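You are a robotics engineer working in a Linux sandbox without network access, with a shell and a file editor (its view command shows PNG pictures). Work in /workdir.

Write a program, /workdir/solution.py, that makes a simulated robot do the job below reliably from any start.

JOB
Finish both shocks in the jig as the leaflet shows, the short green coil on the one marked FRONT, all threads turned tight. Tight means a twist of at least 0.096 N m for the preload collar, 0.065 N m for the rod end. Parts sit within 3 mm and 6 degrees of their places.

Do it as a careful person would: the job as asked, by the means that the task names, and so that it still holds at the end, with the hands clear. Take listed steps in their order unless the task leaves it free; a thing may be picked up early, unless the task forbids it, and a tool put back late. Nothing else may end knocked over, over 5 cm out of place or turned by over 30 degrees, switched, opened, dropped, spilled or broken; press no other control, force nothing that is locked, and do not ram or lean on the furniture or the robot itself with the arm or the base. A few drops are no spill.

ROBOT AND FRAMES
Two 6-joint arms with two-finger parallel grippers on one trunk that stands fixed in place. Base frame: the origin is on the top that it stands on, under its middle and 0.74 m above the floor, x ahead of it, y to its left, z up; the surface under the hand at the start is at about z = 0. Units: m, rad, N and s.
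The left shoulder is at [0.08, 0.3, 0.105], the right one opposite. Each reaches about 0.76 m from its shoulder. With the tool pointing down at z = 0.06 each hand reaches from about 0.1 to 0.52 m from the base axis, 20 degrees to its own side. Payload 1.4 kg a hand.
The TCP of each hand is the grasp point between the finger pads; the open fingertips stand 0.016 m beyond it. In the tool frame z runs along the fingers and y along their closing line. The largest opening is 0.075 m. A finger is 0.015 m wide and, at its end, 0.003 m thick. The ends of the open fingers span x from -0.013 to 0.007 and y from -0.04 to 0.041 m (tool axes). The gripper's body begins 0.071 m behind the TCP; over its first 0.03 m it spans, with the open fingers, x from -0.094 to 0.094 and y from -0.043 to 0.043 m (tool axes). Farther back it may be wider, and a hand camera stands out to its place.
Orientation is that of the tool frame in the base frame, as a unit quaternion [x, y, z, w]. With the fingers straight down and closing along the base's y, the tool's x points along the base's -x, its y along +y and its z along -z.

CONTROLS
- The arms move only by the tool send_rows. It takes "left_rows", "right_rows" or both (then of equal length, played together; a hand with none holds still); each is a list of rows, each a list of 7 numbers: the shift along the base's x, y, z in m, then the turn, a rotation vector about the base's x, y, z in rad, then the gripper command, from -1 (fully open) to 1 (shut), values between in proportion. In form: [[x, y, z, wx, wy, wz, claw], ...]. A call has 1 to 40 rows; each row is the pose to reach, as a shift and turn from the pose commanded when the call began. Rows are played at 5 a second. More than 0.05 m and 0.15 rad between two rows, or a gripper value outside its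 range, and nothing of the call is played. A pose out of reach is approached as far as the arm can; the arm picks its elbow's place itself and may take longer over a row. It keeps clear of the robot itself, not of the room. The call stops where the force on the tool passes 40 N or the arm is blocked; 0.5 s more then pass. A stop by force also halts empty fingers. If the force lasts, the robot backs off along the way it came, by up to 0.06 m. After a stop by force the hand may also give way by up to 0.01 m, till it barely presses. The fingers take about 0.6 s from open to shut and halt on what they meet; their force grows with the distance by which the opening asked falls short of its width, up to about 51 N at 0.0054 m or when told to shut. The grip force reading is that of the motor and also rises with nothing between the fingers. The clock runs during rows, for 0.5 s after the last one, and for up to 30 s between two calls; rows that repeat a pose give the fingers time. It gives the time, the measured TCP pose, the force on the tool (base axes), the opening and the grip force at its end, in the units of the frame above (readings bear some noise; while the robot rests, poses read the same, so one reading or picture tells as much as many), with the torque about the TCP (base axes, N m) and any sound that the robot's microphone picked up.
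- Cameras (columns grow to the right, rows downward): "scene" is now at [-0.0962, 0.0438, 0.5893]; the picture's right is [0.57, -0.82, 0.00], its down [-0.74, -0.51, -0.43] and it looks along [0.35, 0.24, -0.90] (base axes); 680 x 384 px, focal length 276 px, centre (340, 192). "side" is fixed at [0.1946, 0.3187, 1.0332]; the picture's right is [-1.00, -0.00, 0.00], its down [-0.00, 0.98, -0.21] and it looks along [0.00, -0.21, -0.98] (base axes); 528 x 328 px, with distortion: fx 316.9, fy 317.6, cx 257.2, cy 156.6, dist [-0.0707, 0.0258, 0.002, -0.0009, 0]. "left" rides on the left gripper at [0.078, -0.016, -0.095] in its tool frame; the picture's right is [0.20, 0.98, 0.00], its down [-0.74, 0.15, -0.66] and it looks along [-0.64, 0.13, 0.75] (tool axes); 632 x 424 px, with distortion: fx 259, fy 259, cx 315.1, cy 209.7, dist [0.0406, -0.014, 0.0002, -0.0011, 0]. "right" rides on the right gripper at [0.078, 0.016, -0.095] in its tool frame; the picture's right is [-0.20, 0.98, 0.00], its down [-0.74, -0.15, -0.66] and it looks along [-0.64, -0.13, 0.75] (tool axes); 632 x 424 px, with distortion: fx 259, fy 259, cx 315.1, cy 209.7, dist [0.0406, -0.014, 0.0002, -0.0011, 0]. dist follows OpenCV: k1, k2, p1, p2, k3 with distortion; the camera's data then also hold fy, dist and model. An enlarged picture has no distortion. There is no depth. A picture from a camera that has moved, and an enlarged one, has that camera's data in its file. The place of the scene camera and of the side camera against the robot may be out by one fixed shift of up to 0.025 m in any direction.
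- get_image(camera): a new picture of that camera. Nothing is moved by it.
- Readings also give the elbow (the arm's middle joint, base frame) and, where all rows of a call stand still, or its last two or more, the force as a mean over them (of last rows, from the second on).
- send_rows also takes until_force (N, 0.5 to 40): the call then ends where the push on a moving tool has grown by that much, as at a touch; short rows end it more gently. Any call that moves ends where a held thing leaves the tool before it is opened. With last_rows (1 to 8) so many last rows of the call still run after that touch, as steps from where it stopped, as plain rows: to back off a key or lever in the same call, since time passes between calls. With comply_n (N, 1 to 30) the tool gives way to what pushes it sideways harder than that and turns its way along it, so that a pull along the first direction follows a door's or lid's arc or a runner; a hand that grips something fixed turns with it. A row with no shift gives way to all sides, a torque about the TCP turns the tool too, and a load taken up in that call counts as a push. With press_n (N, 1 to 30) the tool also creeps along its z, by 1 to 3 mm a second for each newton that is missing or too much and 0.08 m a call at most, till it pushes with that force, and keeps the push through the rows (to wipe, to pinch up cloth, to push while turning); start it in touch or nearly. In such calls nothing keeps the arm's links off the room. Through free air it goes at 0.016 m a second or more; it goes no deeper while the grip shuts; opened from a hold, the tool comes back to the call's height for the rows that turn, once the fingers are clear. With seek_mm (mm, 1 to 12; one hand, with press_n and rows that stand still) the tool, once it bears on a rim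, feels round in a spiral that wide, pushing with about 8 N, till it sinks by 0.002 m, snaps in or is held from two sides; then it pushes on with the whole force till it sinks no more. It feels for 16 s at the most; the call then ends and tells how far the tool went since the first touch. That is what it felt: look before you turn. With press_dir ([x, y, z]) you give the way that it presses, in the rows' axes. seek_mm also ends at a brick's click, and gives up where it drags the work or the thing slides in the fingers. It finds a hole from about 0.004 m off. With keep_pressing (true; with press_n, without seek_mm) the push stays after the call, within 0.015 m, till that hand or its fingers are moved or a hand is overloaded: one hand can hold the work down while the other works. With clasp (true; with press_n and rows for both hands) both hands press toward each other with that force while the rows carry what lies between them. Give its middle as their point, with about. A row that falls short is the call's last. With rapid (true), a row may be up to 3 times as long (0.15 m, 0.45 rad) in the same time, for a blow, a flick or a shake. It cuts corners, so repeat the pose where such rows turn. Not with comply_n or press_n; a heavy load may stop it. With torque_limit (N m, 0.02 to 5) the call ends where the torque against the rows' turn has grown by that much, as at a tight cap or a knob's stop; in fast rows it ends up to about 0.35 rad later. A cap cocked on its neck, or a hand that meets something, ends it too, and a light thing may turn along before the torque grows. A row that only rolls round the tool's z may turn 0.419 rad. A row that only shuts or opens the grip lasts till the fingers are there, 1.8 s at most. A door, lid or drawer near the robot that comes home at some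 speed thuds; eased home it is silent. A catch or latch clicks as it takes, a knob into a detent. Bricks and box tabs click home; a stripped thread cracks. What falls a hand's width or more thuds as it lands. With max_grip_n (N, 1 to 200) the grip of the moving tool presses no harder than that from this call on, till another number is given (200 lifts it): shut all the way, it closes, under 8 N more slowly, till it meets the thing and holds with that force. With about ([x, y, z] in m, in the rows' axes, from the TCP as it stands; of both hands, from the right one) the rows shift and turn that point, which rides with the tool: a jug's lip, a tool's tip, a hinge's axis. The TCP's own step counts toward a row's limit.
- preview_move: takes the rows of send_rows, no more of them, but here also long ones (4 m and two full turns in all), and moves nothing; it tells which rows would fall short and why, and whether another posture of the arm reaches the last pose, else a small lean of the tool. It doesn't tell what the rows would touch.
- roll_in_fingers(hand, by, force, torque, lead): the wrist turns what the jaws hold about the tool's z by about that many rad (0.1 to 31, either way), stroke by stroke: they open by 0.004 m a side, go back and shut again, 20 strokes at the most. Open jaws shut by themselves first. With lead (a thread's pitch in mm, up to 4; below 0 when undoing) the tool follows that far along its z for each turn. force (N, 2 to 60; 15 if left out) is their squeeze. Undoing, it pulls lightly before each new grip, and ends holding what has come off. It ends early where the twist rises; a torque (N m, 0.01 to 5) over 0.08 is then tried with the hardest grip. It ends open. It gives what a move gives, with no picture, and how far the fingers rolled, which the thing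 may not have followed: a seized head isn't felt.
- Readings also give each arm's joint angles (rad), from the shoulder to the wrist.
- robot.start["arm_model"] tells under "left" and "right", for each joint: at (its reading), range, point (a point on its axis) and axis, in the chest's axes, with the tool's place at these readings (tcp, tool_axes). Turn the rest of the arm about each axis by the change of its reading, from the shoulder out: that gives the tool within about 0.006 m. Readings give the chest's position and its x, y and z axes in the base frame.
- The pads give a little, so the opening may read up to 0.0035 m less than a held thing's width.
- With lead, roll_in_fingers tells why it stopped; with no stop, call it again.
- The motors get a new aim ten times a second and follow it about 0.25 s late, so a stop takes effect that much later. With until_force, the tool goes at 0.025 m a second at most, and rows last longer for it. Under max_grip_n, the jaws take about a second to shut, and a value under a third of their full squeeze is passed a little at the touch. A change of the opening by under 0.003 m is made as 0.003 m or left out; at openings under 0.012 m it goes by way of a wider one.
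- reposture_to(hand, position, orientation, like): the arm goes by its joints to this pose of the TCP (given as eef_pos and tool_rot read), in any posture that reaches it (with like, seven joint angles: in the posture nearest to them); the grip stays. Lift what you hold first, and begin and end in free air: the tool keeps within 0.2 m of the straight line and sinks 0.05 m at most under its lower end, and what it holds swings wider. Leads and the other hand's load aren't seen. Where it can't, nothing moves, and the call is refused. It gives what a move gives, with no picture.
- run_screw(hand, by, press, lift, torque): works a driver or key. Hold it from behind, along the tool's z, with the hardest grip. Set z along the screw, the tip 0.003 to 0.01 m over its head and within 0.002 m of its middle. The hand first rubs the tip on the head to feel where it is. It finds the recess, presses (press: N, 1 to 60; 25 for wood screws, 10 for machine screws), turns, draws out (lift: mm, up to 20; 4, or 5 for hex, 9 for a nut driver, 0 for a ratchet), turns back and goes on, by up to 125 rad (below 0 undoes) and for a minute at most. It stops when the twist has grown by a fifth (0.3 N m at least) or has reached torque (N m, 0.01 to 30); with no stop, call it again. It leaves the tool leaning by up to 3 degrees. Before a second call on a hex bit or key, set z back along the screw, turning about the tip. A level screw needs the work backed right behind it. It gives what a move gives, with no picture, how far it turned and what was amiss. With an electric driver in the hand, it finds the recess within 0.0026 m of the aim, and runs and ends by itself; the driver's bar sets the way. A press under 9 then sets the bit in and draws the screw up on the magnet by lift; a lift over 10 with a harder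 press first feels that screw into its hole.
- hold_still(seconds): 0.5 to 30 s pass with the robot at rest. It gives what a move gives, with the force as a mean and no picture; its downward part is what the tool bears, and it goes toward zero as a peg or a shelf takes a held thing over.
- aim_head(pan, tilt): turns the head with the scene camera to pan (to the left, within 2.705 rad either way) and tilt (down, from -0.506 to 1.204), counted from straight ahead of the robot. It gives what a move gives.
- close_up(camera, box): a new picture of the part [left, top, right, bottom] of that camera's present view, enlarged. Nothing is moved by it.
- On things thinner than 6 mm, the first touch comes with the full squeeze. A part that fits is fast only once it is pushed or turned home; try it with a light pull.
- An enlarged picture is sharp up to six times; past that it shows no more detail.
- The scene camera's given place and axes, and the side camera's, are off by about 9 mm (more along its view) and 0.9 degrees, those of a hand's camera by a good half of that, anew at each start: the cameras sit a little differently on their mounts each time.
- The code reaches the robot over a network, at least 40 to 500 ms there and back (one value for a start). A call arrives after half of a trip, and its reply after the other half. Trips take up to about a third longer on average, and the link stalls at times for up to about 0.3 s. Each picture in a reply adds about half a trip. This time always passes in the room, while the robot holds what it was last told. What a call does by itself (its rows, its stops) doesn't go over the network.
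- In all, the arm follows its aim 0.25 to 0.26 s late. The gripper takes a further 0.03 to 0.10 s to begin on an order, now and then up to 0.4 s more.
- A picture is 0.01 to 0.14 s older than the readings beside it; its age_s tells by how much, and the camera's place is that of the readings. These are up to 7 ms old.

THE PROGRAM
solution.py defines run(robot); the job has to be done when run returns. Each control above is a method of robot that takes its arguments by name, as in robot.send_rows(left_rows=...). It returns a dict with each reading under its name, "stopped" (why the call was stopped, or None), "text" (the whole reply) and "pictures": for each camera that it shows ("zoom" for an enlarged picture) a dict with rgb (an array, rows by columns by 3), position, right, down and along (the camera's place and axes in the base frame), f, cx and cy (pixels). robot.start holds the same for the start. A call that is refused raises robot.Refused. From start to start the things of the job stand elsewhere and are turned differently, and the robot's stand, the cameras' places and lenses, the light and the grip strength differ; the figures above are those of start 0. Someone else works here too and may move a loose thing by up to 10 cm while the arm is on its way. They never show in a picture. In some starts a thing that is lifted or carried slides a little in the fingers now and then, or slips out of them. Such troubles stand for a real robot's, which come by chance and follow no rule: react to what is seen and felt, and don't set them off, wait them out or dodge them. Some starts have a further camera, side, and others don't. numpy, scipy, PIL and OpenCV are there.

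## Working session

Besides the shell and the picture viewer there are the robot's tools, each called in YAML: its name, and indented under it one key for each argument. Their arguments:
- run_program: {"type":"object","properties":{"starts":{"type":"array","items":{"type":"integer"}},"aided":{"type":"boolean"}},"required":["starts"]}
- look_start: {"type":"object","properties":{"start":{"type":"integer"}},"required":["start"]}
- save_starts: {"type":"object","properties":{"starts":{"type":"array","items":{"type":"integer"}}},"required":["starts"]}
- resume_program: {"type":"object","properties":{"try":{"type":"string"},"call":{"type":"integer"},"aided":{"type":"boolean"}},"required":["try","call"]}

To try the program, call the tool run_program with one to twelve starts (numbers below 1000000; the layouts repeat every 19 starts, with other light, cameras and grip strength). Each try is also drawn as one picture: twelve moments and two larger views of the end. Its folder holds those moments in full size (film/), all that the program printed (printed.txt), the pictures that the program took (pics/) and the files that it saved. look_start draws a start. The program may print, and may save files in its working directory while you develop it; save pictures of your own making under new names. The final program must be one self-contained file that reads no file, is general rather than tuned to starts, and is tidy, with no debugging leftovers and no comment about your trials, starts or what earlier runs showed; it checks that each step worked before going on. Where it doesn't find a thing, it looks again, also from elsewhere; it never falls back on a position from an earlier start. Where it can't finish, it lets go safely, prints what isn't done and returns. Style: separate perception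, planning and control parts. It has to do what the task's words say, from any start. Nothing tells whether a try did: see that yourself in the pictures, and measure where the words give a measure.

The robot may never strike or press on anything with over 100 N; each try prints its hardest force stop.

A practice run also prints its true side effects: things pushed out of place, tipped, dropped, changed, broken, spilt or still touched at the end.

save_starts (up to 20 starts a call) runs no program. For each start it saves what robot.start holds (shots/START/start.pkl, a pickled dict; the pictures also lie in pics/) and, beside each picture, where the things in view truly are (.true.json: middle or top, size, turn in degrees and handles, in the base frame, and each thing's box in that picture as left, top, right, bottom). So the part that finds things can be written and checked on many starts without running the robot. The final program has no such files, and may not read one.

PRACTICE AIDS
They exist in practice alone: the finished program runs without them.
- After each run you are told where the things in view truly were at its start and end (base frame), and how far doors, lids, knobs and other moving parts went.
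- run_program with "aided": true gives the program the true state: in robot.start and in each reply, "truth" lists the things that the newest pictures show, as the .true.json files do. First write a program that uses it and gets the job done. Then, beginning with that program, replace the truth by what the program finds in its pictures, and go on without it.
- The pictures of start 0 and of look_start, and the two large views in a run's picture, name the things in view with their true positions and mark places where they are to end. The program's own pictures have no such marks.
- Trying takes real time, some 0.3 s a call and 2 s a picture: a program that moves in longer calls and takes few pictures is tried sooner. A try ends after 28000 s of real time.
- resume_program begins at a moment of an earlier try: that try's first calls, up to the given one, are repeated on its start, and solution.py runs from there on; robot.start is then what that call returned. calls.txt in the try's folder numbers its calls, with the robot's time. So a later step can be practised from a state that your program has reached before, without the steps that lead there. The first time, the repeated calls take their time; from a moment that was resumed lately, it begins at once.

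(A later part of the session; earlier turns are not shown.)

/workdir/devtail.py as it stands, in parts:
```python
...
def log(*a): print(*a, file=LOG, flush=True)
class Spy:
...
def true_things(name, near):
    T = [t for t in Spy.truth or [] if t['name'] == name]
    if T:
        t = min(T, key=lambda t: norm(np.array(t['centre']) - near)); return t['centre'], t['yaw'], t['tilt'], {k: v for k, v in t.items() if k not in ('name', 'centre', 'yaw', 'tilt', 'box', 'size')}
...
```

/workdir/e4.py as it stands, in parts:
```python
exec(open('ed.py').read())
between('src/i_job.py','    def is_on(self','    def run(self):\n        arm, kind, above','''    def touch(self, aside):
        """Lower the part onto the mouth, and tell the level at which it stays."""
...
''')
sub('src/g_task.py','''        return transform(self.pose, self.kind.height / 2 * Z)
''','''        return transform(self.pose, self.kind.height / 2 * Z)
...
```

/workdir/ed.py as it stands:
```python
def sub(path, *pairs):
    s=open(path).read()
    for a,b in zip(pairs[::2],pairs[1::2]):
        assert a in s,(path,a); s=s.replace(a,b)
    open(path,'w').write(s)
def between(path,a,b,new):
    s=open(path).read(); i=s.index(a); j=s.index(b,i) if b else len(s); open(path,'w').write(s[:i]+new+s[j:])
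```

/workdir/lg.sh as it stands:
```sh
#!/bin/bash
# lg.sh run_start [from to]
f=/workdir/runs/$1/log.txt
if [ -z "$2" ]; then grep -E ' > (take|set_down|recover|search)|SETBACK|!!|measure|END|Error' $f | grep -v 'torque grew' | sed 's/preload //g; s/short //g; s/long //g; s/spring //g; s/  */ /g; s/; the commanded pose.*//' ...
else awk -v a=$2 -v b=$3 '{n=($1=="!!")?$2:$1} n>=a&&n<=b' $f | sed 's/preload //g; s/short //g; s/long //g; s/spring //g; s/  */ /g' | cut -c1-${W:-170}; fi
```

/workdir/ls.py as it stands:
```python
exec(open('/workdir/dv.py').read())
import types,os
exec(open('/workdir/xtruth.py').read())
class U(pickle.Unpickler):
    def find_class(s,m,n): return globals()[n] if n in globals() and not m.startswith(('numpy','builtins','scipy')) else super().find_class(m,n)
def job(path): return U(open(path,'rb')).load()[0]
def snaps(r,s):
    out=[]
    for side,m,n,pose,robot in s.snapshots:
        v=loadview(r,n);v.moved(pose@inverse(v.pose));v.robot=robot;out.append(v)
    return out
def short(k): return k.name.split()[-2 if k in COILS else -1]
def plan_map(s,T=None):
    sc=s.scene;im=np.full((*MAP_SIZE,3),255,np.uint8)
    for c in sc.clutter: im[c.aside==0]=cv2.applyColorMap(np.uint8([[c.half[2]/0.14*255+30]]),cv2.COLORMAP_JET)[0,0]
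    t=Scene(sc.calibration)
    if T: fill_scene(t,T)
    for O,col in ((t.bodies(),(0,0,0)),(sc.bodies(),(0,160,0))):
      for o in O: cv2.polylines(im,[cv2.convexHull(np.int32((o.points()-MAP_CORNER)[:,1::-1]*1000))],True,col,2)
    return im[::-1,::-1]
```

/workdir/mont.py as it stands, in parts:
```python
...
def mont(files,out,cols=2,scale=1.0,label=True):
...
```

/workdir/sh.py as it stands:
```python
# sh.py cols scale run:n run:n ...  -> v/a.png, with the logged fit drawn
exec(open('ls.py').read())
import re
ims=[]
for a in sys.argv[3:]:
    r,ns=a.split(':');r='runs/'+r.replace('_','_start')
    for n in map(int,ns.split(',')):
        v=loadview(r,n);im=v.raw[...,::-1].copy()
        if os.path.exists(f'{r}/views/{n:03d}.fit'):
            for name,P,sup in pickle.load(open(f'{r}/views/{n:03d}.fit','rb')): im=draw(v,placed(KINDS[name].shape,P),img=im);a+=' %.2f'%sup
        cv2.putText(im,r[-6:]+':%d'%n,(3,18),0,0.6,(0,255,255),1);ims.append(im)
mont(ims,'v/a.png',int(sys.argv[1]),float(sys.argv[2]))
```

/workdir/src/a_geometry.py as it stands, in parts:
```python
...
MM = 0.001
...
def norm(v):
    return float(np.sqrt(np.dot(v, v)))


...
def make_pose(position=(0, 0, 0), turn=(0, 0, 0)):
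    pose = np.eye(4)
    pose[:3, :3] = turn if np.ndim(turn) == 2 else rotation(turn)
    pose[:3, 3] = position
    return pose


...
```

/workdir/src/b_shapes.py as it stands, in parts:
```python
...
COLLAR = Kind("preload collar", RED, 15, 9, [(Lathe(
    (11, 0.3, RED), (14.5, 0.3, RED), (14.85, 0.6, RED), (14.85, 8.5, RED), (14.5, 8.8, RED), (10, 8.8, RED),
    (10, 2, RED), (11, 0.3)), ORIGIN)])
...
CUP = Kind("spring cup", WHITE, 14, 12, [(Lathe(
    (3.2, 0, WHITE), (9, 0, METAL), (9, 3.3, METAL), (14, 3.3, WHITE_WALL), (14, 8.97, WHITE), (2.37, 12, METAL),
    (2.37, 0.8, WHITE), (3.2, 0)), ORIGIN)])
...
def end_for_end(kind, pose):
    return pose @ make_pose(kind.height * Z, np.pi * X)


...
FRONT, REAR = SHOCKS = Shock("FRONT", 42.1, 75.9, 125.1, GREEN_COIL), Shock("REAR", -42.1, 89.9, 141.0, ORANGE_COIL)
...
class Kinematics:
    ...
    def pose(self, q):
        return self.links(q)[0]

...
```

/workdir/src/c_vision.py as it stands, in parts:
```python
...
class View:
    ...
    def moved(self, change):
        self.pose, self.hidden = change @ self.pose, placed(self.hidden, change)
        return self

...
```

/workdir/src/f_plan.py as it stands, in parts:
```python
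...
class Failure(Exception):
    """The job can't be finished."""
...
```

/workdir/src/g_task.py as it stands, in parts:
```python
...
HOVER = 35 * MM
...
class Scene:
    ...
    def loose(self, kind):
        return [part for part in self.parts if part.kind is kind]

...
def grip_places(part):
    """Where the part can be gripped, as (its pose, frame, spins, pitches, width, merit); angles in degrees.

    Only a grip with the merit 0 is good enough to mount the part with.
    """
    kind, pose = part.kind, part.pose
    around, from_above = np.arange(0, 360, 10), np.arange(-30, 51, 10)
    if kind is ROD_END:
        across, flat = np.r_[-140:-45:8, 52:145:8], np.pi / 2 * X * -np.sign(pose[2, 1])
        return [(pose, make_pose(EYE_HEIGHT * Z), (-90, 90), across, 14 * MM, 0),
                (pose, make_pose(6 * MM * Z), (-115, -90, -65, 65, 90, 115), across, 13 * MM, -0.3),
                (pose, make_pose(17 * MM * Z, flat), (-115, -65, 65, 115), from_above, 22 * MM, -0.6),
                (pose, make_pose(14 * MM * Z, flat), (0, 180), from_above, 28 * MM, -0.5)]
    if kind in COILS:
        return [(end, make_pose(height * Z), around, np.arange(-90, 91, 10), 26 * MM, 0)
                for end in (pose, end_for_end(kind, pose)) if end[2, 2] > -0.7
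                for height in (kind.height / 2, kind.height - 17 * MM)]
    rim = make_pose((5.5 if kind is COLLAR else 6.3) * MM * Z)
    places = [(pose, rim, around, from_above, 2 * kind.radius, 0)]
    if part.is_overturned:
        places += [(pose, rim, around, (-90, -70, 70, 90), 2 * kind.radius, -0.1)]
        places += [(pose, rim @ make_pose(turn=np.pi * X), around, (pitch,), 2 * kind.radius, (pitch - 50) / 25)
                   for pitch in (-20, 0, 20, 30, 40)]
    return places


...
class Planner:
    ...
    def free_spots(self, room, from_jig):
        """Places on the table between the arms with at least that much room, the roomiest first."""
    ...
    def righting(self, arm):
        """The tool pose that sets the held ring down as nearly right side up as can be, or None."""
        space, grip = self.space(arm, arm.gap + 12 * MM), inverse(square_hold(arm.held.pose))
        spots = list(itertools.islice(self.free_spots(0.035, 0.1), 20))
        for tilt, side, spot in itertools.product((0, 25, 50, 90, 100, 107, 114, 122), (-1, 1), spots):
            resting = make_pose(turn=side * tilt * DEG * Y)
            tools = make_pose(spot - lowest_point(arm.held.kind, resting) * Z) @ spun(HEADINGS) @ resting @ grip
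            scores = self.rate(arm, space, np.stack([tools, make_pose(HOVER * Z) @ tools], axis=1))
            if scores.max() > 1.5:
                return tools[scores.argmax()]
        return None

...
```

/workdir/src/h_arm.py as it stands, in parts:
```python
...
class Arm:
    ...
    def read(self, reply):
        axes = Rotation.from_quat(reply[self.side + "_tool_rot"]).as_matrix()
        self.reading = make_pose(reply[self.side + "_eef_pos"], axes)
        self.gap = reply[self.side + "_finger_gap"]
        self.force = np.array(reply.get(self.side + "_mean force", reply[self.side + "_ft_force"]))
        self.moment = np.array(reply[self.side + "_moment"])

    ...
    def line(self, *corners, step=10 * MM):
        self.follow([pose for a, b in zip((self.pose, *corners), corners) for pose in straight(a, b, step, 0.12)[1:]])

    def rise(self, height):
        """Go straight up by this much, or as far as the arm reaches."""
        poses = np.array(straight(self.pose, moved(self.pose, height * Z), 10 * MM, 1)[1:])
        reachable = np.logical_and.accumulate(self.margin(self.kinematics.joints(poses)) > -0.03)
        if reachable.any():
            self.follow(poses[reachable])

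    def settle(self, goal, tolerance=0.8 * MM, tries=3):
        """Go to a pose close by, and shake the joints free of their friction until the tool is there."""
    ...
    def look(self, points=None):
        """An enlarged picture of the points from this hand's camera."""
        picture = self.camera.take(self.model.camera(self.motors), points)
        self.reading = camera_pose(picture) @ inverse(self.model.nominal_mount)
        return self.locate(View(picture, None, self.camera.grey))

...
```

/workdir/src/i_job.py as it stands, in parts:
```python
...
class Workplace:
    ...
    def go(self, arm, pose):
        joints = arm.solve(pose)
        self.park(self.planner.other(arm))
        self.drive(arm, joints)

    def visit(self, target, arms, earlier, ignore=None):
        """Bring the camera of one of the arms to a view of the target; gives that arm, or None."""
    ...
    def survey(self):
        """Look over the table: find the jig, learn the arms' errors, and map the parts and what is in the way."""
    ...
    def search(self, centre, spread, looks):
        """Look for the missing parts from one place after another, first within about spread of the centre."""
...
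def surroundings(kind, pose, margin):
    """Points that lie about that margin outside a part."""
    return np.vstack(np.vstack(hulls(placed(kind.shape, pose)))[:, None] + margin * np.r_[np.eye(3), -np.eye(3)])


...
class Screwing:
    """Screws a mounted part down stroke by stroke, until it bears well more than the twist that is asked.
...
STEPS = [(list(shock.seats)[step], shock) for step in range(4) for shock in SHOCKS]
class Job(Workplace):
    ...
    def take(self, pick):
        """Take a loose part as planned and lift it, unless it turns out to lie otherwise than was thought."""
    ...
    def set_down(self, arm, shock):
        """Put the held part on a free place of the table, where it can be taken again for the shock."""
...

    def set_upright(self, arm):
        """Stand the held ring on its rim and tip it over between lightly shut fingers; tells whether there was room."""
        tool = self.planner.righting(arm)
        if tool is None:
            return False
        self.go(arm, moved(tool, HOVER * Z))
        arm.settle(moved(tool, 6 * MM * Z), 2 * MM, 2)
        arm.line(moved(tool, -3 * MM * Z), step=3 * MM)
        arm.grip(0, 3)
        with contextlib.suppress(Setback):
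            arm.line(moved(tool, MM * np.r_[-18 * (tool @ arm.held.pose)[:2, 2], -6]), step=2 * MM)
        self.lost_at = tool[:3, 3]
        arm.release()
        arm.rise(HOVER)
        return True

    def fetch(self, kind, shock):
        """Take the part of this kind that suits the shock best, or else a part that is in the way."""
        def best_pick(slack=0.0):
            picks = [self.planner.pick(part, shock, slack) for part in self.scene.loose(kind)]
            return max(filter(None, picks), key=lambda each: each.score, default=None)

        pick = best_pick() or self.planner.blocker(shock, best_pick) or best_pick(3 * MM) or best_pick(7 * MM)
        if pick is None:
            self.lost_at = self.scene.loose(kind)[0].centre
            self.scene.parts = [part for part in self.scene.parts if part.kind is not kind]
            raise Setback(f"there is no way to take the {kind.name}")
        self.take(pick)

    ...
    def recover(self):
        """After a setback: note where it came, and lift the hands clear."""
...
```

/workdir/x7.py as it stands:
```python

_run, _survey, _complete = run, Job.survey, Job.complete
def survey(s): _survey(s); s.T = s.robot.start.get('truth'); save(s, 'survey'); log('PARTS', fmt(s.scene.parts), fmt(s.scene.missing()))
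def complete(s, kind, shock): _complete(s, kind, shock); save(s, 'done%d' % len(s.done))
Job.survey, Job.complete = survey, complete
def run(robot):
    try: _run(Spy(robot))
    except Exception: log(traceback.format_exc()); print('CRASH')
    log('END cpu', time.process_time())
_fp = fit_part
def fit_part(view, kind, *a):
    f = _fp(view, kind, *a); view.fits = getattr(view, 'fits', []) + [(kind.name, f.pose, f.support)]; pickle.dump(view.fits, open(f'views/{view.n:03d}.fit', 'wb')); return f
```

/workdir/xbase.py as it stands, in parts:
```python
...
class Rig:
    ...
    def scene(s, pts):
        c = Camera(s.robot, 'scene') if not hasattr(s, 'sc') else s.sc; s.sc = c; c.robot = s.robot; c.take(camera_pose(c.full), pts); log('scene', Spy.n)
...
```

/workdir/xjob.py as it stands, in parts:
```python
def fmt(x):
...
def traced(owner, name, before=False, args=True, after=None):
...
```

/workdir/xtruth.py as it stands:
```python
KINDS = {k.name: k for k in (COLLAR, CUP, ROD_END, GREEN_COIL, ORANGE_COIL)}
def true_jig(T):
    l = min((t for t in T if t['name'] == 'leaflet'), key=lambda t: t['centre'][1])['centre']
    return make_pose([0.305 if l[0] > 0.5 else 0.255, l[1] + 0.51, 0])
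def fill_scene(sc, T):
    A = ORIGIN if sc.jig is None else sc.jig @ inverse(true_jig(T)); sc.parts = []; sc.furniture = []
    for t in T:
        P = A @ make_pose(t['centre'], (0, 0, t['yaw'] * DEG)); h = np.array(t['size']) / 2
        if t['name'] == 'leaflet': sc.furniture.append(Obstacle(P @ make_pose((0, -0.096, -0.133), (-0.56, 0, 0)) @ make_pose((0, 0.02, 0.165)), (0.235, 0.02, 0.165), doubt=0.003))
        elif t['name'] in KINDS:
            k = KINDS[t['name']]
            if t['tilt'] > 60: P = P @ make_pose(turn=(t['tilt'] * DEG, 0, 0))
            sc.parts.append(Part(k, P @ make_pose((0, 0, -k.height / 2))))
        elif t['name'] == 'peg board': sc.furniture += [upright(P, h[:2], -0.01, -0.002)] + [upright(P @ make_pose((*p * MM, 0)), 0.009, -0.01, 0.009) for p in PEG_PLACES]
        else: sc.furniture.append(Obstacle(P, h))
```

```bash
cd /workdir && W=220 ./lg.sh 032_start44 108 116; grep -n "" runs/032_start44/calls.txt | sed -n 108,117p | cut -c1-250; echo; W=200 ./lg.sh 032_start44 190 215 | grep -v fit_part | head -20
```

```text
 110 settle -> [ 0.7 -0.1 -1.2 -0.1 -0.1 -0. ]
 111 follow -> lag [ 1.7 -2.1 6.1] j[ -1 12 13 -15 -4 -4] F[-0.2 0.8 2.9] M[ 0.06 -0.04 0.01] gap 26.7 part <[165.6 -1.8 17.2] z[-0.48 -0.83 -0.29]>
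 113 follow -> lag [ 2.3 -7.9 8. ] j[ 7 8 13 13 -21 6] F[ 0.1 -0.6 1.9] M[ 0.01 -0.01 0.05] gap 27.2 part <[174.4 9.3 16.6] z[-0.48 -0.83 -0.27]>
 115 follow -> lag [-1.6 0.5 -2. ] j[ 2 -6 -3 0 -3 1] F[ 0. 0.6 -1.7] M[-0.05 -0.03 0. ] gap 39.3
115 set_upright left -> <[173.8 16.8 55.1] z[-0.29 -0.47 -0.83]>
115 > search [0.17 0. 0.02] 0.1200 8 t=160
 116 visit [0.18 0. 0.01] -> left
108:108 147.1 s send_rows
109:109 150.1 s send_rows
110:110 152.4 s send_rows
111:111 153.6 s send_rows
112:112 154.6 s send_rows
113:113 157.4 s send_rows
114:114 158.6 s send_rows
115:115 160.0 s send_rows
116:116 161.7 s send_rows
117:117 161.8 s close_up

 191 settle -> [-0.3 -0. 0.5 0. 0.4 -0.1]
 193 settle -> [ 0.3 0.1 -0.1 -0. -0.2 -0.2]
 195 settle -> [-0.1 0.4 1.9 0.2 0.1 -0.1]
 199 settle -> [ 0.6 0.5 -0.6 -0.1 -0. 0.2]
 201 follow -> lag [-1.4 -1.2 -6.7] j[ -2 -13 -8 6 2 3] F[-0.7 -1.8 -1.7] M[ 0.03 -0.03 0.03] gap 28.8 part <[220. 61.2 47.3] z[-0.74 -0.68 0.01]>
 202 check_hold right -> collar<[-2.5 -0.1 14.5] z[ 0.94 -0. -0.33]>([0.203, 0.059, 0.046], -49.0, 89, {'foo
 204 settle -> [-0.4 0.5 0. 0.2 0.1 0. ]
 205 follow -> lag [-0.8 1.9 7.3] j[ -1 13 14 -14 6 3] F[0.3 1.9 3.1] M[-0.02 0.02 -0.01] gap 28.5 part <[224.8 61.6 13. ] z[ 0.59 -0.5 0.64]>
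 207 follow -> lag [ 4. -3.8 6.8] j[ 7 18 -9 -9 -12 5] F[ 1.3 -0.1 1. ] M[-0.06 -0.05 0.02] gap 29.0 part <[216.3 65. 11. ] z[ 0.58 -0.49 0.65]>
 209 follow -> lag [ 0.4 -1.1 -8.5] j[ 1 -24 0 0 0 2] F[ 0.4 -0.1 -1.7] M[0.04 0. 0. ] gap 41.0
 209 set_upright right -> <[213.6 67.3 51.5] z[ 0.27 -0.25 -0.93]>
 209 > search [0.22 0.06 0.03] 0.1200 8 t=330
 211 visit [0.2 0.08 0.01] -> left
 213 > take Pick(right collar<[216.3 61.9 0.5] z[-0. -0.01 1. ]> 4.20 th29 w39 True) t=338
```

```bash
cd /workdir && for s in 44 45 53; do echo == $s; grep "check_hold\|> run" runs/032_start$s/log.txt | sed 's/preload //g; s/spring //g; s/  */ /g; s/<.*>(//' | cut -c1-70 | tail -14 | tr '\n' ';'; echo; done
```

```text
== 44
 140 check_hold right -> collar[0.176, 0.208, 0.024], -10.0, 2, {'foot; 172 check_hold left -> collar[0.252, 0.011, 0.035], 72.0, 1, {'foot_; 202 check_hold right -> collar[0.203, 0.059, 0.046], -49.0, 89, {'foo; 226 check_hold right -> collar[0.206, 0.063, 0.033], 25.0, 1, {'foot_; 226 > run t=364; 229 check_hold right -> collar[0.3, 0.054, 0.144], -25.0, 1, {'foot_t; 233 check_hold right -> collar[0.305, 0.051, 0.089], -26.0, 1, {'foot; 241 > run t=393; 383 check_hold left -> collar[0.117, 0.061, 0.047], -113.0, 90, {'fo; 410 check_hold right -> collar[0.168, 0.101, 0.032], 172.0, 1, {'foot; 410 > run t=698; 413 check_hold right -> collar[0.302, -0.03, 0.162], 72.0, 1, {'foot_; 418 check_hold right -> collar[0.305, -0.033, 0.101], 71.0, 1, {'foot; 424 > run t=726;
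== 45
 137 check_hold left -> collar[0.142, -0.14, 0.031], 53.0, 1, {'foot_; 171 check_hold left -> collar[0.353, 0.151, 0.036], -35.0, 1, {'foot; 199 check_hold left -> collar[0.339, 0.194, 0.045], -10.0, 90, {'foo; 220 check_hold left -> collar[0.34, 0.189, 0.035], -176.0, 1, {'foot; 220 > run t=337; 223 check_hold left -> collar[0.306, 0.055, 0.144], -124.0, 0, {'foo; 227 check_hold left -> collar[0.305, 0.053, 0.087], -132.0, 2, {'foo; 235 > run t=366; 331 check_hold right -> collar[0.124, -0.107, 0.049], 128.0, 90, {'fo; 356 check_hold left -> collar[0.121, -0.126, 0.033], -86.0, 1, {'foo; 356 > run t=616; 359 check_hold left -> collar[0.301, -0.033, 0.165], -6.0, 0, {'foot; 363 check_hold left -> collar[0.306, -0.031, 0.102], -5.0, 0, {'foot; 369 > run t=639;
== 53
 132 check_hold left -> cup[0.213, -0.101, 0.036], -133.0, 0, {'fo; 183 check_hold right -> collar[0.224, -0.225, 0.042], -50.0, 19, {'fo; 216 check_hold left -> collar[0.185, 0.236, 0.039], -81.0, 0, {'foot; 258 check_hold left -> collar[0.179, -0.052, 0.034], -93.0, 1, {'foo; 258 > run t=441; 261 check_hold left -> collar[0.303, -0.047, 0.142], -24.0, 1, {'foo; 265 check_hold left -> collar[0.307, -0.047, 0.089], -24.0, 1, {'foo; 271 > run t=466; 355 check_hold right -> collar[0.108, -0.094, 0.048], -61.0, 90, {'fo; 381 check_hold right -> collar[0.204, -0.024, 0.035], 86.0, 1, {'foot; 381 > run t=709; 384 check_hold right -> collar[0.302, -0.128, 0.158], 7.0, 1, {'foot_; 388 check_hold right -> collar[0.307, -0.132, 0.103], 5.0, 0, {'foot_; 396 > run t=739;
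```

```bash
cd /workdir && python3 - <<'E'
exec(open('ed.py').read())
sub('src/g_task.py','(0, 25, 50, 90, 100, 107, 114, 122), (-1, 1), spots','(0, 25, 50, 90, 95, 99, 102, 106, 112), (-1, 1), spots',
 '''(pitch - 50) / 25)
                   for pitch in (-20, 0, 20, 30, 40)]''','''(pitch - 47) / 10)
                   for pitch in (-20, 0, 20, 38, 45)]''','self.free_spots(0.035, 0.1)','self.free_spots(0.045, 0.1)')
between('src/i_job.py','    def set_upright(self, arm):','    def fetch','''    def set_upright(self, arm):
        """Stand the held ring on its rim, and tip it towards its lower face; tells whether there was room."""
        tool = self.planner.righting(arm)
        if tool is None:
            return False
        self.go(arm, moved(tool, HOVER * Z))
        arm.settle(moved(tool, 6 * MM * Z), 2 * MM, 2)
        arm.line(moved(tool, -2 * MM * Z), step=3 * MM)
        axis = (tool @ arm.held.pose)[:3, 2]
        arm.held, arm.opening, self.lost_at = None, arm.gap + 12 * MM, tool[:3, 3]
        arm.line(moved(tool, -25 * MM * (axis[2] < 0.3) * axis * (1, 1, 0)), step=13 * MM)
        arm.rise(HOVER)
        return True

''')
E
cat > x11.py <<'E'
def flip(s, p):
    global grip_places
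    kind = p.kind; edge = abs(p.pose[2, 2]) < .7; old = grip_places
    if edge: grip_places = lambda part: [(g[0], g[1] @ make_pose(turn=np.pi * X), *g[2:5], -.1) for g in old(part)[:2]]
    else: grip_places = lambda part: [(*g[:3], (pp,), g[4], (pp - 47) / 10) for g in old(part) for pp in (45, 38)]
    pick = s.planner.pick(p, FRONT); grip_places = old
    if not pick: return
    s.take(pick); a = pick.arm
    if not a.held: return p.centre
    a.held.pose = end_for_end(kind, a.held.pose); ok = s.set_upright(a); log('FLIP', ok, fmt(a.pose))
    if not ok: a.held.pose = end_for_end(kind, a.held.pose); s.set_down(a, FRONT); return s.scene.parts[-1].centre
    c = s.lost_at; s.search(c, .12, 8); s.lost_at = None
    log('FLIPPED', fmt(s.scene.loose(kind)), [(t['centre'], t['tilt']) for t in Spy.truth if t['name'] == kind.name])
    return c
def survey2(s):
    survey(s)
    for kind, c in [(k, p.centre) for k in (CUP, COLLAR) for p in s.scene.loose(k)][:3]:
        for _ in range(4):
            if c is None or not s.scene.loose(kind): break
            p = min(s.scene.loose(kind), key=lambda p: norm(p.centre - c)); t = true_things(kind.name, p.centre)
            if t and norm(t[0] - p.centre) < .03 and t[2] > 170:
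                earlier = []
                for _ in range(4):
                    a = s.visit(p.centre, s.arms, earlier)
                    if a: earlier.append(a.joints); a.look(surroundings(kind, p.pose, 18 * MM)); log('EXTRA', Spy.n, kind.name, true_things(kind.name, p.centre))
                break
            try: c = flip(s, p)
            except Setback:
                s.recover()
                if s.lost_at is not None: s.search(s.lost_at, .12, 8); s.lost_at = None
                for a in s.arms:
                    if a.held: s.set_down(a, FRONT)
    g = globals(); w = g['ways_to_rest']; g['ways_to_rest'] = lambda k: w(k)[:-1] if k is COLLAR else w(k)
    for p in s.scene.loose(COLLAR):
        if p.pose[2, 2] < -.7: p.pose = end_for_end(COLLAR, p.pose)
    del STEPS[2:]
Job.survey = survey2
traced(Job, 'set_upright', after=lambda s, a: fmt(a.pose))
_sr = Screwing.run
def sr(s):
    try: _sr(s)
    except Setback as e: raise Failure(str(e))
Screwing.run = sr
E
./mk.sh xtruth.py xjob.py x7.py x11.py
```

```text
(no output)
```

run_program:
  starts: [44,45,53,51]
  aided: true

```text
start 44: the program ran to its end; ended at 1013 s after 587 calls; force stops 0; side effects: none; picture: runs/033_start44/film.png
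truly, at the start (base frame, m): short green coil middle [0.23, -0.138, 0.042], turned -79.0 degrees; spring cup middle [0.349, -0.126, 0.006], turned 154.0 degrees; long orange coil middle [0.307, 0.175, 0.05], turned -117.0 degrees; spring cup middle [0.313, 0.301, 0.006], turned -99.0 degrees; preload collar middle [0.252, 0.009, 0.005], turned 72.0 degrees; rod end middle [0.344, -0.01, 0.006], turned 35.0 degrees; preload collar middle [0.177, 0.214, 0.005], turned -10.0 degrees; rod end middle [0.366, 0.235, 0.006], turned 89.0 degrees; stripped gear middle [0.309, -0.335, 0.02], turned -90.0 degrees; gear board middle [0.265, -0.335, 0.011], turned -90.0 degrees; peg board middle [0.285, 0.188, 0.01], turned -90.0 degrees; new gear middle [0.221, -0.335, 0.02], turned -90.0 degrees; mug middle [0.57, 0.4, 0.048], turned 130.0 degrees; leaflet middle [0.529, -0.5, 0.133], turned -90.0 degrees; peg board middle [0.198, -0.172, 0.01], turned -79.0 degrees; leaflet middle [0.534, -0.008, 0.133], turned -87.0 degrees
truly, at the end (base frame, m): short green coil middle [0.23, -0.138, 0.042], turned -79.0 degrees; spring cup middle [0.12, -0.005, 0.006], turned 121.0 degrees; long orange coil middle [0.31, 0.181, 0.05], turned -118.0 degrees; spring cup middle [0.159, 0.055, 0.006], turned 68.0 degrees; preload collar middle [0.305, -0.032, 0.037], turned 69.0 degrees; rod end middle [0.344, -0.01, 0.006], turned 35.0 degrees; preload collar middle [0.305, 0.052, 0.037], turned -91.0 degrees; rod end middle [0.366, 0.235, 0.006], turned 89.0 degrees; stripped gear middle [0.309, -0.335, 0.02], turned -90.0 degrees; new gear middle [0.221, -0.335, 0.02], turned -90.0 degrees; gear board middle [0.265, -0.335, 0.011], turned -90.0 degrees; peg board middle [0.288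, 0.195, 0.01], turned -91.0 degrees; peg board middle [0.198, -0.172, 0.01], turned -79.0 degrees; leaflet middle [0.529, -0.5, 0.133], turned -90.0 degrees; mug middle [0.57, 0.4, 0.048], turned 130.0 degrees; scrap tray middle [0.332, -0.67, 0.012], turned -90.0 degrees
Both shocks are finished.

start 45: the program ran to its end; ended at 1115 s after 652 calls; force stops 0; side effects: none; picture: runs/033_start45/film.png
truly, at the start (base frame, m): short green coil middle [0.316, -0.135, 0.042], turned -99.0 degrees; spring cup middle [0.237, -0.136, 0.017], turned 179.0 degrees; long orange coil middle [0.223, 0.166, 0.05], turned -119.0 degrees; spring cup middle [0.153, -0.056, 0.006], turned 157.0 degrees; preload collar middle [0.143, -0.143, 0.005], turned 51.0 degrees; rod end middle [0.216, -0.27, 0.006], turned 16.0 degrees; preload collar middle [0.355, 0.149, 0.005], turned -34.0 degrees; rod end middle [0.281, 0.277, 0.006], turned 0.0 degrees; stripped gear middle [0.309, -0.335, 0.02], turned -90.0 degrees; gear board middle [0.265, -0.335, 0.011], turned -90.0 degrees; new gear middle [0.221, -0.335, 0.02], turned -90.0 degrees; mug middle [0.57, 0.4, 0.048], turned 130.0 degrees; peg board middle [0.274, -0.155, 0.01], turned -99.0 degrees; leaflet middle [0.529, -0.5, 0.133], turned -90.0 degrees; peg board middle [0.177, 0.161, 0.01], turned -119.0 degrees; leaflet middle [0.535, 0.02, 0.133], turned -100.0 degrees
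truly, at the end (base frame, m): short green coil middle [0.316, -0.135, 0.042], turned -99.0 degrees; spring cup middle [0.393, 0.359, 0.006], turned 94.0 degrees; long orange coil middle [0.223, 0.166, 0.05], turned -119.0 degrees; spring cup middle [0.105, 0.067, 0.006], turned 61.0 degrees; preload collar middle [0.305, 0.052, 0.037], turned 152.0 degrees; rod end middle [0.216, -0.27, 0.006], turned 16.0 degrees; preload collar middle [0.305, -0.032, 0.037], turned -145.0 degrees; rod end middle [0.281, 0.277, 0.006], turned 0.0 degrees; stripped gear middle [0.309, -0.335, 0.02], turned -90.0 degrees; new gear middle [0.221, -0.335, 0.02], turned -90.0 degrees; gear board middle [0.265, -0.335, 0.011], turned -90.0 degrees; peg board middle [0.274, -0.155, 0.01], turned -99.0 degrees; peg board middle [0.177, 0.161, 0.01], turned -119.0 degrees; leaflet middle [0.529, -0.5, 0.133], turned -90.0 degrees; mug middle [0.57, 0.4, 0.048], turned 130.0 degrees; scrap tray middle [0.332, -0.67, 0.012], turned -90.0 degrees
Stopped: the preload collar does not come tight.
Not done: REAR preload collar.

start 53: the program ran to its end; ended at 1003 s after 572 calls; force stops 0; side effects: none; picture: runs/033_start53/film.png
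truly, at the start (base frame, m): short green coil middle [0.343, -0.208, 0.013], turned -116.0 degrees; spring cup middle [0.153, -0.253, 0.006], turned -130.0 degrees; long orange coil middle [0.351, 0.2, 0.042], turned 129.0 degrees; spring cup middle [0.215, -0.102, 0.006], turned -132.0 degrees; preload collar middle [0.225, -0.224, 0.009], turned -49.0 degrees; rod end middle [0.396, -0.359, 0.006], turned -57.0 degrees; preload collar middle [0.186, 0.236, 0.005], turned -81.0 degrees; rod end middle [0.224, 0.109, 0.014], turned -170.0 degrees; peg board middle [0.286, -0.281, 0.01], turned -87.0 degrees; stripped gear middle [0.309, -0.435, 0.02], turned -90.0 degrees; gear board middle [0.265, -0.435, 0.011], turned -90.0 degrees; new gear middle [0.221, -0.435, 0.02], turned -90.0 degrees; mug middle [0.57, 0.3, 0.048], turned 130.0 degrees; leaflet middle [0.472, -0.102, 0.133], turned -88.0 degrees; peg board middle [0.27, 0.102, 0.01], turned -96.0 degrees; leaflet middle [0.529, -0.6, 0.133], turned -90.0 degrees
truly, at the end (base frame, m): short green coil middle [0.343, -0.208, 0.013], turned -116.0 degrees; spring cup middle [0.153, -0.253, 0.006], turned -130.0 degrees; long orange coil middle [0.351, 0.2, 0.042], turned 129.0 degrees; spring cup middle [0.15, -0.066, 0.006], turned -19.0 degrees; preload collar middle [0.305, -0.132, 0.037], turned -67.0 degrees; rod end middle [0.396, -0.359, 0.006], turned -57.0 degrees; preload collar middle [0.305, -0.048, 0.037], turned -3.0 degrees; rod end middle [0.233, 0.121, 0.014], turned -175.0 degrees; peg board middle [0.286, -0.281, 0.01], turned -87.0 degrees; stripped gear middle [0.309, -0.435, 0.02], turned -90.0 degrees; gear board middle [0.265, -0.435, 0.011], turned -90.0 degrees; peg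 board middle [0.279, 0.11, 0.01], turned -101.0 degrees; leaflet middle [0.472, -0.102, 0.133], turned -88.0 degrees; mug middle [0.57, 0.3, 0.048], turned 130.0 degrees; leaflet middle [0.529, -0.6, 0.133], turned -90.0 degrees
Both shocks are finished.

start 51: the program ran to its end; ended at 866 s after 494 calls; force stops 0; side effects: none; picture: runs/033_start51/film.png
truly, at the start (base frame, m): short green coil middle [0.247, -0.088, 0.034], turned 3.0 degrees; spring cup middle [0.137, -0.14, 0.006], turned -113.0 degrees; long orange coil middle [0.424, 0.158, 0.013], turned 163.0 degrees; spring cup middle [0.174, -0.086, 0.006], turned 118.0 degrees; preload collar middle [0.391, -0.204, 0.005], turned -172.0 degrees; rod end middle [0.369, -0.012, 0.006], turned -29.0 degrees; preload collar middle [0.48, 0.175, 0.005], turned -8.0 degrees; rod end middle [0.141, 0.175, 0.006], turned -30.0 degrees; peg board middle [0.285, -0.268, 0.01], turned -90.0 degrees; mug middle [0.57, 0.3, 0.048], turned 130.0 degrees; stripped gear middle [0.309, -0.435, 0.02], turned -90.0 degrees; gear board middle [0.265, -0.435, 0.011], turned -90.0 degrees; peg board middle [0.295, 0.079, 0.01], turned -100.0 degrees; leaflet middle [0.556, -0.072, 0.133], turned -87.0 degrees; leaflet middle [0.529, -0.6, 0.133], turned -90.0 degrees
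truly, at the end (base frame, m): short green coil middle [0.115, -0.015, 0.034], turned 69.0 degrees; spring cup middle [0.137, -0.14, 0.006], turned -113.0 degrees; long orange coil middle [0.424, 0.158, 0.013], turned 163.0 degrees; spring cup middle [0.119, 0.065, 0.006], turned -84.0 degrees; preload collar middle [0.305, -0.048, 0.037], turned -40.0 degrees; rod end middle [0.369, -0.012, 0.006], turned -29.0 degrees; preload collar middle [0.48, 0.175, 0.005], turned -8.0 degrees; rod end middle [0.141, 0.175, 0.006], turned -30.0 degrees; peg board middle [0.285, -0.268, 0.01], turned -90.0 degrees; stripped gear middle [0.309, -0.435, 0.02], turned -90.0 degrees; gear board middle [0.265, -0.435, 0.011], turned -90.0 degrees; peg board middle [0.295, 0.079, 0.01], turned -100.0 degrees; mug middle [0.57, 0.3, 0.048], turned 130.0 degrees; leaflet middle [0.529, -0.6, 0.133], turned -90.0 degrees; leaflet middle [0.556, -0.072, 0.133], turned -87.0 degrees
Stopped: the preload collar does not come tight.
Not done: FRONT preload collar, REAR preload collar.
```

```bash
cd /workdir; for s in 44 45 53 51; do echo == $s; grep "FLIPPED\|EXTRA\|SETBACK\|left the tool\|FLIP False" runs/033_start$s/log.txt | grep -v "torque grew" | sed 's/preload //g; s/spring //g; s/  */ /g; s/FLIPPED \[\([a-z]*\).*>\]/F \1/; s/\(EXTRA [0-9]* [a-z]*\).*/\1/' | cut -c1-120 | tr '\n' ';'; echo; grep "check_hold\|> run" runs/033_start$s/log.txt | grep -B1 "> run" | grep check_hold| sed 's/preload //g; s/spring //g; s/  */ /g; s/<.*>(//; s/{.*//' | cut -c1-70 | tr '\n' ';'; echo; done
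```

```text
== 44
 98 SETBACK in take: the cup is not where it was; 111 SETBACK in take: the cup is not where it was;F cup [([0.349, -0.126, 0.006], 0), ([0.153, 0.047, 0.014], 90)];F cup [([0.12, -0.005, 0.006], 180), ([0.159, 0.055, 0.006], 0)];EXTRA 203 cup;EXTRA 206 cup;EXTRA 209 cup;EXTRA 212 cup;F collar [([0.306, -0.169, 0.015], 90), ([0.177, 0.214, 0.005], 0)];F collar [([0.35, -0.163, 0.015], 90), ([0.177, 0.214, 0.005], 0)];
 288 check_hold right -> collar[0.177, 0.208, 0.023], -10.0, 2, ; 297 check_hold right -> collar[0.302, 0.05, 0.088], -91.0, 1, ; 481 check_hold right -> collar[0.339, -0.162, 0.036], -1.0, 1, ; 488 check_hold right -> collar[0.302, -0.031, 0.102], 69.0, 1, ;
== 45
 110 SETBACK in follow: stopped in row 3 (left hand): the arm was blocked (forearm on something outside); the commanded ; 110 SETBACK in set_upright: stopped in row 3 (left hand): the arm was blocked (forearm on something outside); the comma; 162 SETBACK in take: the cup is not where it was;F cup [([0.137, -0.05, 0.009], 21), ([0.151, -0.03, 0.006], 0)];F cup [([0.134, -0.051, 0.006], 0), ([0.105, 0.067, 0.006], 0)]; 287 SETBACK in take: the cup is not where it was; !! 308 send_rows stopped in row 25 (left hand): the held thing left the tool; the commanded pose is now the measured on; 308 SETBACK in set_upright: stopped in row 25 (left hand): the held thing left the tool; the commanded pose is now the ; 323 SETBACK in take: the cup is not where it was; 336 SETBACK in take: the cup is not where it was; 350 SETBACK in take: the collar is not where it was;F collar [([0.143, -0.143, 0.005], 0), ([0.34, 0.189, 0.02], 86)];F collar [([0.143, -0.143, 0.005], 0), ([0.194, -0.005, 0.005], 180)];EXTRA 403 collar;EXTRA 406 collar;EXTRA 409 collar;EXTRA 412 collar; 651 SETBACK in run: the collar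 does not come tight;
 425 check_hold left -> collar[0.143, -0.141, 0.033], 51.0, 1, ; 432 check_hold left -> collar[0.306, 0.054, 0.088], 152.0, 1, ; 526 check_hold left -> collar[0.193, -0.002, 0.035], 142.0, 179, ; 533 check_hold left -> collar[0.305, -0.03, 0.102], -127.0, 179, ;
== 53
F cup [([0.153, -0.253, 0.006], 0), ([0.146, -0.063, 0.014], 90)]; 150 SETBACK in take: no free path; 150 SETBACK in take: no free path; 150 SETBACK in take: no free path; 150 SETBACK in take: no free path; 150 SETBACK in take: no free path; 150 SETBACK in take: no free path; 150 SETBACK in take: no free path; 153 SETBACK in take: the collar is not where it was;F collar [([0.113, -0.071, 0.005], 0), ([0.186, 0.236, 0.005], 0)];F collar [([0.107, 0.102, 0.015], 90), ([0.186, 0.236, 0.005], 0)];F collar [([0.113, 0.11, 0.014], 90), ([0.186, 0.236, 0.005], 0)];
 290 check_hold left -> collar[0.184, 0.236, 0.039], -81.0, 0, ; 297 check_hold left -> collar[0.304, -0.048, 0.09], -3.0, 1, ; 467 check_hold right -> collar[0.114, 0.108, 0.032], 53.0, 1, ; 475 check_hold right -> collar[0.306, -0.134, 0.102], -68.0, 1, ;
== 51
 108 SETBACK in take: the cup is not where it was; 123 SETBACK in take: the cup is not where it was;F cup [([0.137, -0.14, 0.006], 0), ([0.119, 0.065, 0.006], 0)]; 164 SETBACK in take: the cup is not where it was; 178 SETBACK in take: the cup is not where it was; 194 SETBACK in take: the cup is not where it was; 215 SETBACK in take: the cup is not where it was; 234 SETBACK in take: the cup is not where it was;F collar [([0.123, -0.068, 0.015], 90), ([0.48, 0.175, 0.005], 0)];F collar [([0.171, -0.021, 0.005], 180), ([0.48, 0.175, 0.005], 0)];EXTRA 288 collar;EXTRA 290 collar;EXTRA 293 collar;EXTRA 295 collar; 493 SETBACK in run: the collar does not come tight;
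 311 check_hold right -> collar[0.169, -0.026, 0.032], 54.0, 179, ; 341 check_hold right -> short green coil[0.117, -0.021, 0.068], 68.0,;
```

```bash
cd /workdir; W=130 ./lg.sh 033_start51 95 123 | grep -v settle; echo; W=200 ./lg.sh 033_start45 104 112 | grep -v fit_part; echo; W=130 ./lg.sh 033_start53 145 150 | head -8; python3 sh.py 4 0.5 033_44:203,206,209,212 033_45:403,406,409,412 033_51:288,290,293,295 032_44:121,124 033_45:424 033_51:310
```

```text
 96 visit [ 0.45 -0.3 0.01] -> right
 98 visit [0.15 0.15 0.01] -> right
 100 fit_part rod end -> Fit(0.93,100,<[139.4 187.9 7.7] z[-0.52 -0.84 -0.16]>)
100 > take Pick(left cup<[161.7 -88. 0.1] z[ 0. -0.01 1. ]> 2.34 th45 w37 False) t=131
 104 fit_part cup -> Fit(0.83,198,<[161.2 -88.8 0.9] z[-0. 0.01 1. ]>)
 106 fit_part cup -> Fit(0.70,174,<[161.3 -88.4 1. ] z[0. 0.01 1. ]>)
 108 fit_part cup -> Fit(0.43,110,<[160.5 -88.8 1.1] z[0. 0.01 1. ]>)
 108 SETBACK in take: the cup is not where it was
108 > recover t=149
 109 follow -> lag [-0.1 3.3 -7.8] j[ -2 -10 -12 5 0 -1] F[ 0.6 0.4 -0.9] M[-0.05 -0.01 0.01] gap 37.0
109 > search [ 0.16 -0.09 0.01] 0.1200 8 t=151
 111 visit [ 0.15 -0.1 0.01] -> right
 113 fit_part cup -> Fit(0.14,12,<[ 209.7 -378.1 3.3] z[-0.18 -0.33 0.93]>)
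 113 fit_part cup -> Fit(0.29,23,<[ 211.6 -438.7 0.6] z[-0.11 -0.14 0.98]>)
 114 fit_part cup -> Fit(0.97,150,<[160.3 -86.8 0.4] z[-0. -0. 1.]>)
 114 fit_part cup -> Fit(0.05,6,<[ 128.2 -106.6 3.9] z[-0.03 -0.32 0.95]>)
114 > take Pick(left cup<[160.3 -86.8 0.4] z[-0. -0. 1.]> 2.32 th45 w37 False) t=157
 118 fit_part cup -> Fit(0.81,192,<[161.3 -88.4 1.3] z[-0. 0.01 1. ]>)
 121 fit_part cup -> Fit(0.62,156,<[161.2 -88.4 1.3] z[0. 0.01 1. ]>)
 123 fit_part cup -> Fit(0.47,120,<[161.7 -89.5 1.1] z[-0.01 0.01 1. ]>)
 123 SETBACK in take: the cup is not where it was
123 > recover t=176

 104 follow -> lag [-1.5 2.8 -5.5] j[ -1 -7 -10 0 -3 -2] F[-0.5 -0.9 -1.9] M[-0.03 0. 0. ] gap 26.7 part <[152.5 -55.5 34.8] z[0.01 0. 1. ]>
 106 check_hold left -> cup<[10.3 -1.4 12.2] z[-0.69 0.01 -0.72]>([0.152, -0.053, 0.039], 158.0, 1, {'foo
 108 settle -> [ 0.7 0.2 1.4 -0.4 -0. -0. ]
 109 follow -> lag [-0.5 -3.5 11.8] j[ -3 23 7 -7 -27 -2] F[-0.7 1.5 4.5] M[0.13 0.01 0. ] gap 26.4 part <[148.9 -33. 22.6] z[-0.63 -0.75 -0.18]>
 !! 110 send_rows stopped in row 3 (left hand): the arm was blocked (forearm on something outside); the commanded pose is now the measured one ['the left forearm leant on something, up to 10 N', 'stop
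 110 SETBACK in follow: stopped in row 3 (left hand): the arm was blocked (forearm on something outside); the commanded pose is now the measured one
 110 SETBACK in set_upright: stopped in row 3 (left hand): the arm was blocked (forearm on something outside); the commanded pose is now the measured one
110 > recover t=138
 !! 111 send_rows None ['stops so far: 1']
 111 follow -> lag [-1.1 1.5 -5. ] j[ -1 -15 -2 -2 -1 -3] F[-0.6 0. -1. ] M[-0.04 -0.03 0. ] gap 38.6
111 > search [ 0.15 -0.03 0.02] 0.1200 8 t=139
 !! 112 send_rows None ['stops so far: 1']

 145 fit_part cup -> Fit(0.20,22,<[ 299.8 -206.4 14.6] z[-0.99 -0.09 -0.11]>)
 145 fit_part cup -> Fit(0.13,12,<[ 250. -215. 14.4] z[-0.32 0.94 0.09]>)
 146 fit_part cup -> Fit(0.10,7,<[120. -78.9 -0.1] z[0.16 0.18 0.97]>)
 147 visit [ 0.05 -0.02 0.01] -> right
149 > take Pick(left cup<[ 141.3 -256.8 5.2] z[0.01 0.02 1. ]> -0.54 th46 w34 False) t=194
 150 SETBACK in take: no free path
150 > recover t=198
150 > take Pick(left cup<[ 141.3 -256.8 5.2] z[0.01 0.02 1. ]> -0.54 th46 w34 False) t=198Traceback (most recent call last):
  File "/workdir/sh.py", line 8, in <module>
    v=loadview(r,n);im=v.raw[...,::-1].copy()
  File "<string>", line 44, in loadview
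FileNotFoundError: [Errno 2] No such file or directory: 'runs/033_start45/views/424.pkl'
```

View /workdir/v/a.png

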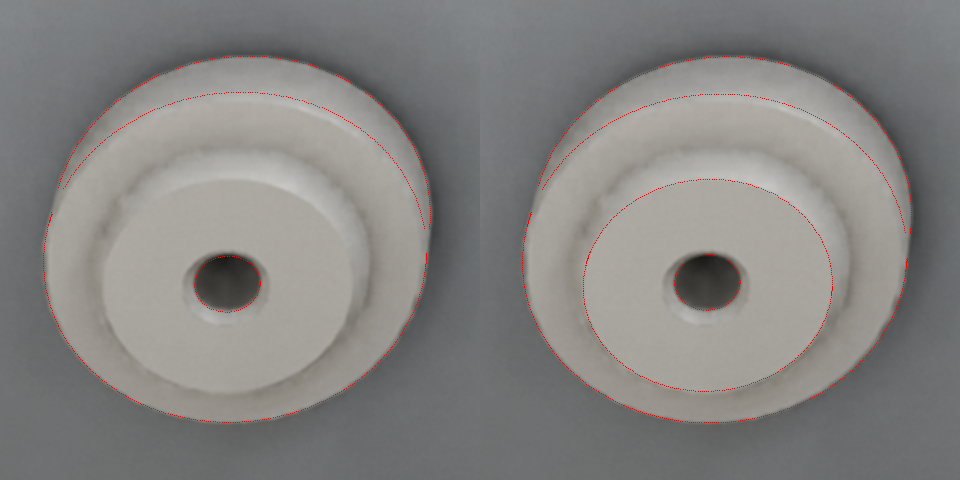

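```bash
cd /workdir; cat > t25.py <<'E'
exec(open('ls.py').read())
ims=[]
for a in sys.argv[1:]:
    r,ns=a.split(':');r='runs/'+r.replace('_','_start')
    for n in map(int,ns.split(',')):
        im=cv2.imread(f'{r}/views/{n:03d}.png')[60:360,166:466].copy();cv2.putText(im,r[-2:]+':%d'%n,(3,18),0,0.6,(0,255,255),1);ims.append(im)
mont(ims,'v/a.png',6,0.8)
E
grep -h "fit_part preload" runs/033_start45/log.txt runs/033_start51/log.txt | awk '{printf "%s ", $1}'; python3 t25.py 033_44:203,206,209,212 032_44:121,124 033_45:403,406,409,412,526,425 033_51:288,290,293,295,311 033_44:288
```

```text
71 72 348 350 350 355 358 360 362 368 377 382 385 388 393 401 415 417 420 425 428 432 514 517 519 521 526 529 533 76 94 246 248 250 256 265 268 270 272 277 286 300 300 303 303 305 305 311 314 319 
```

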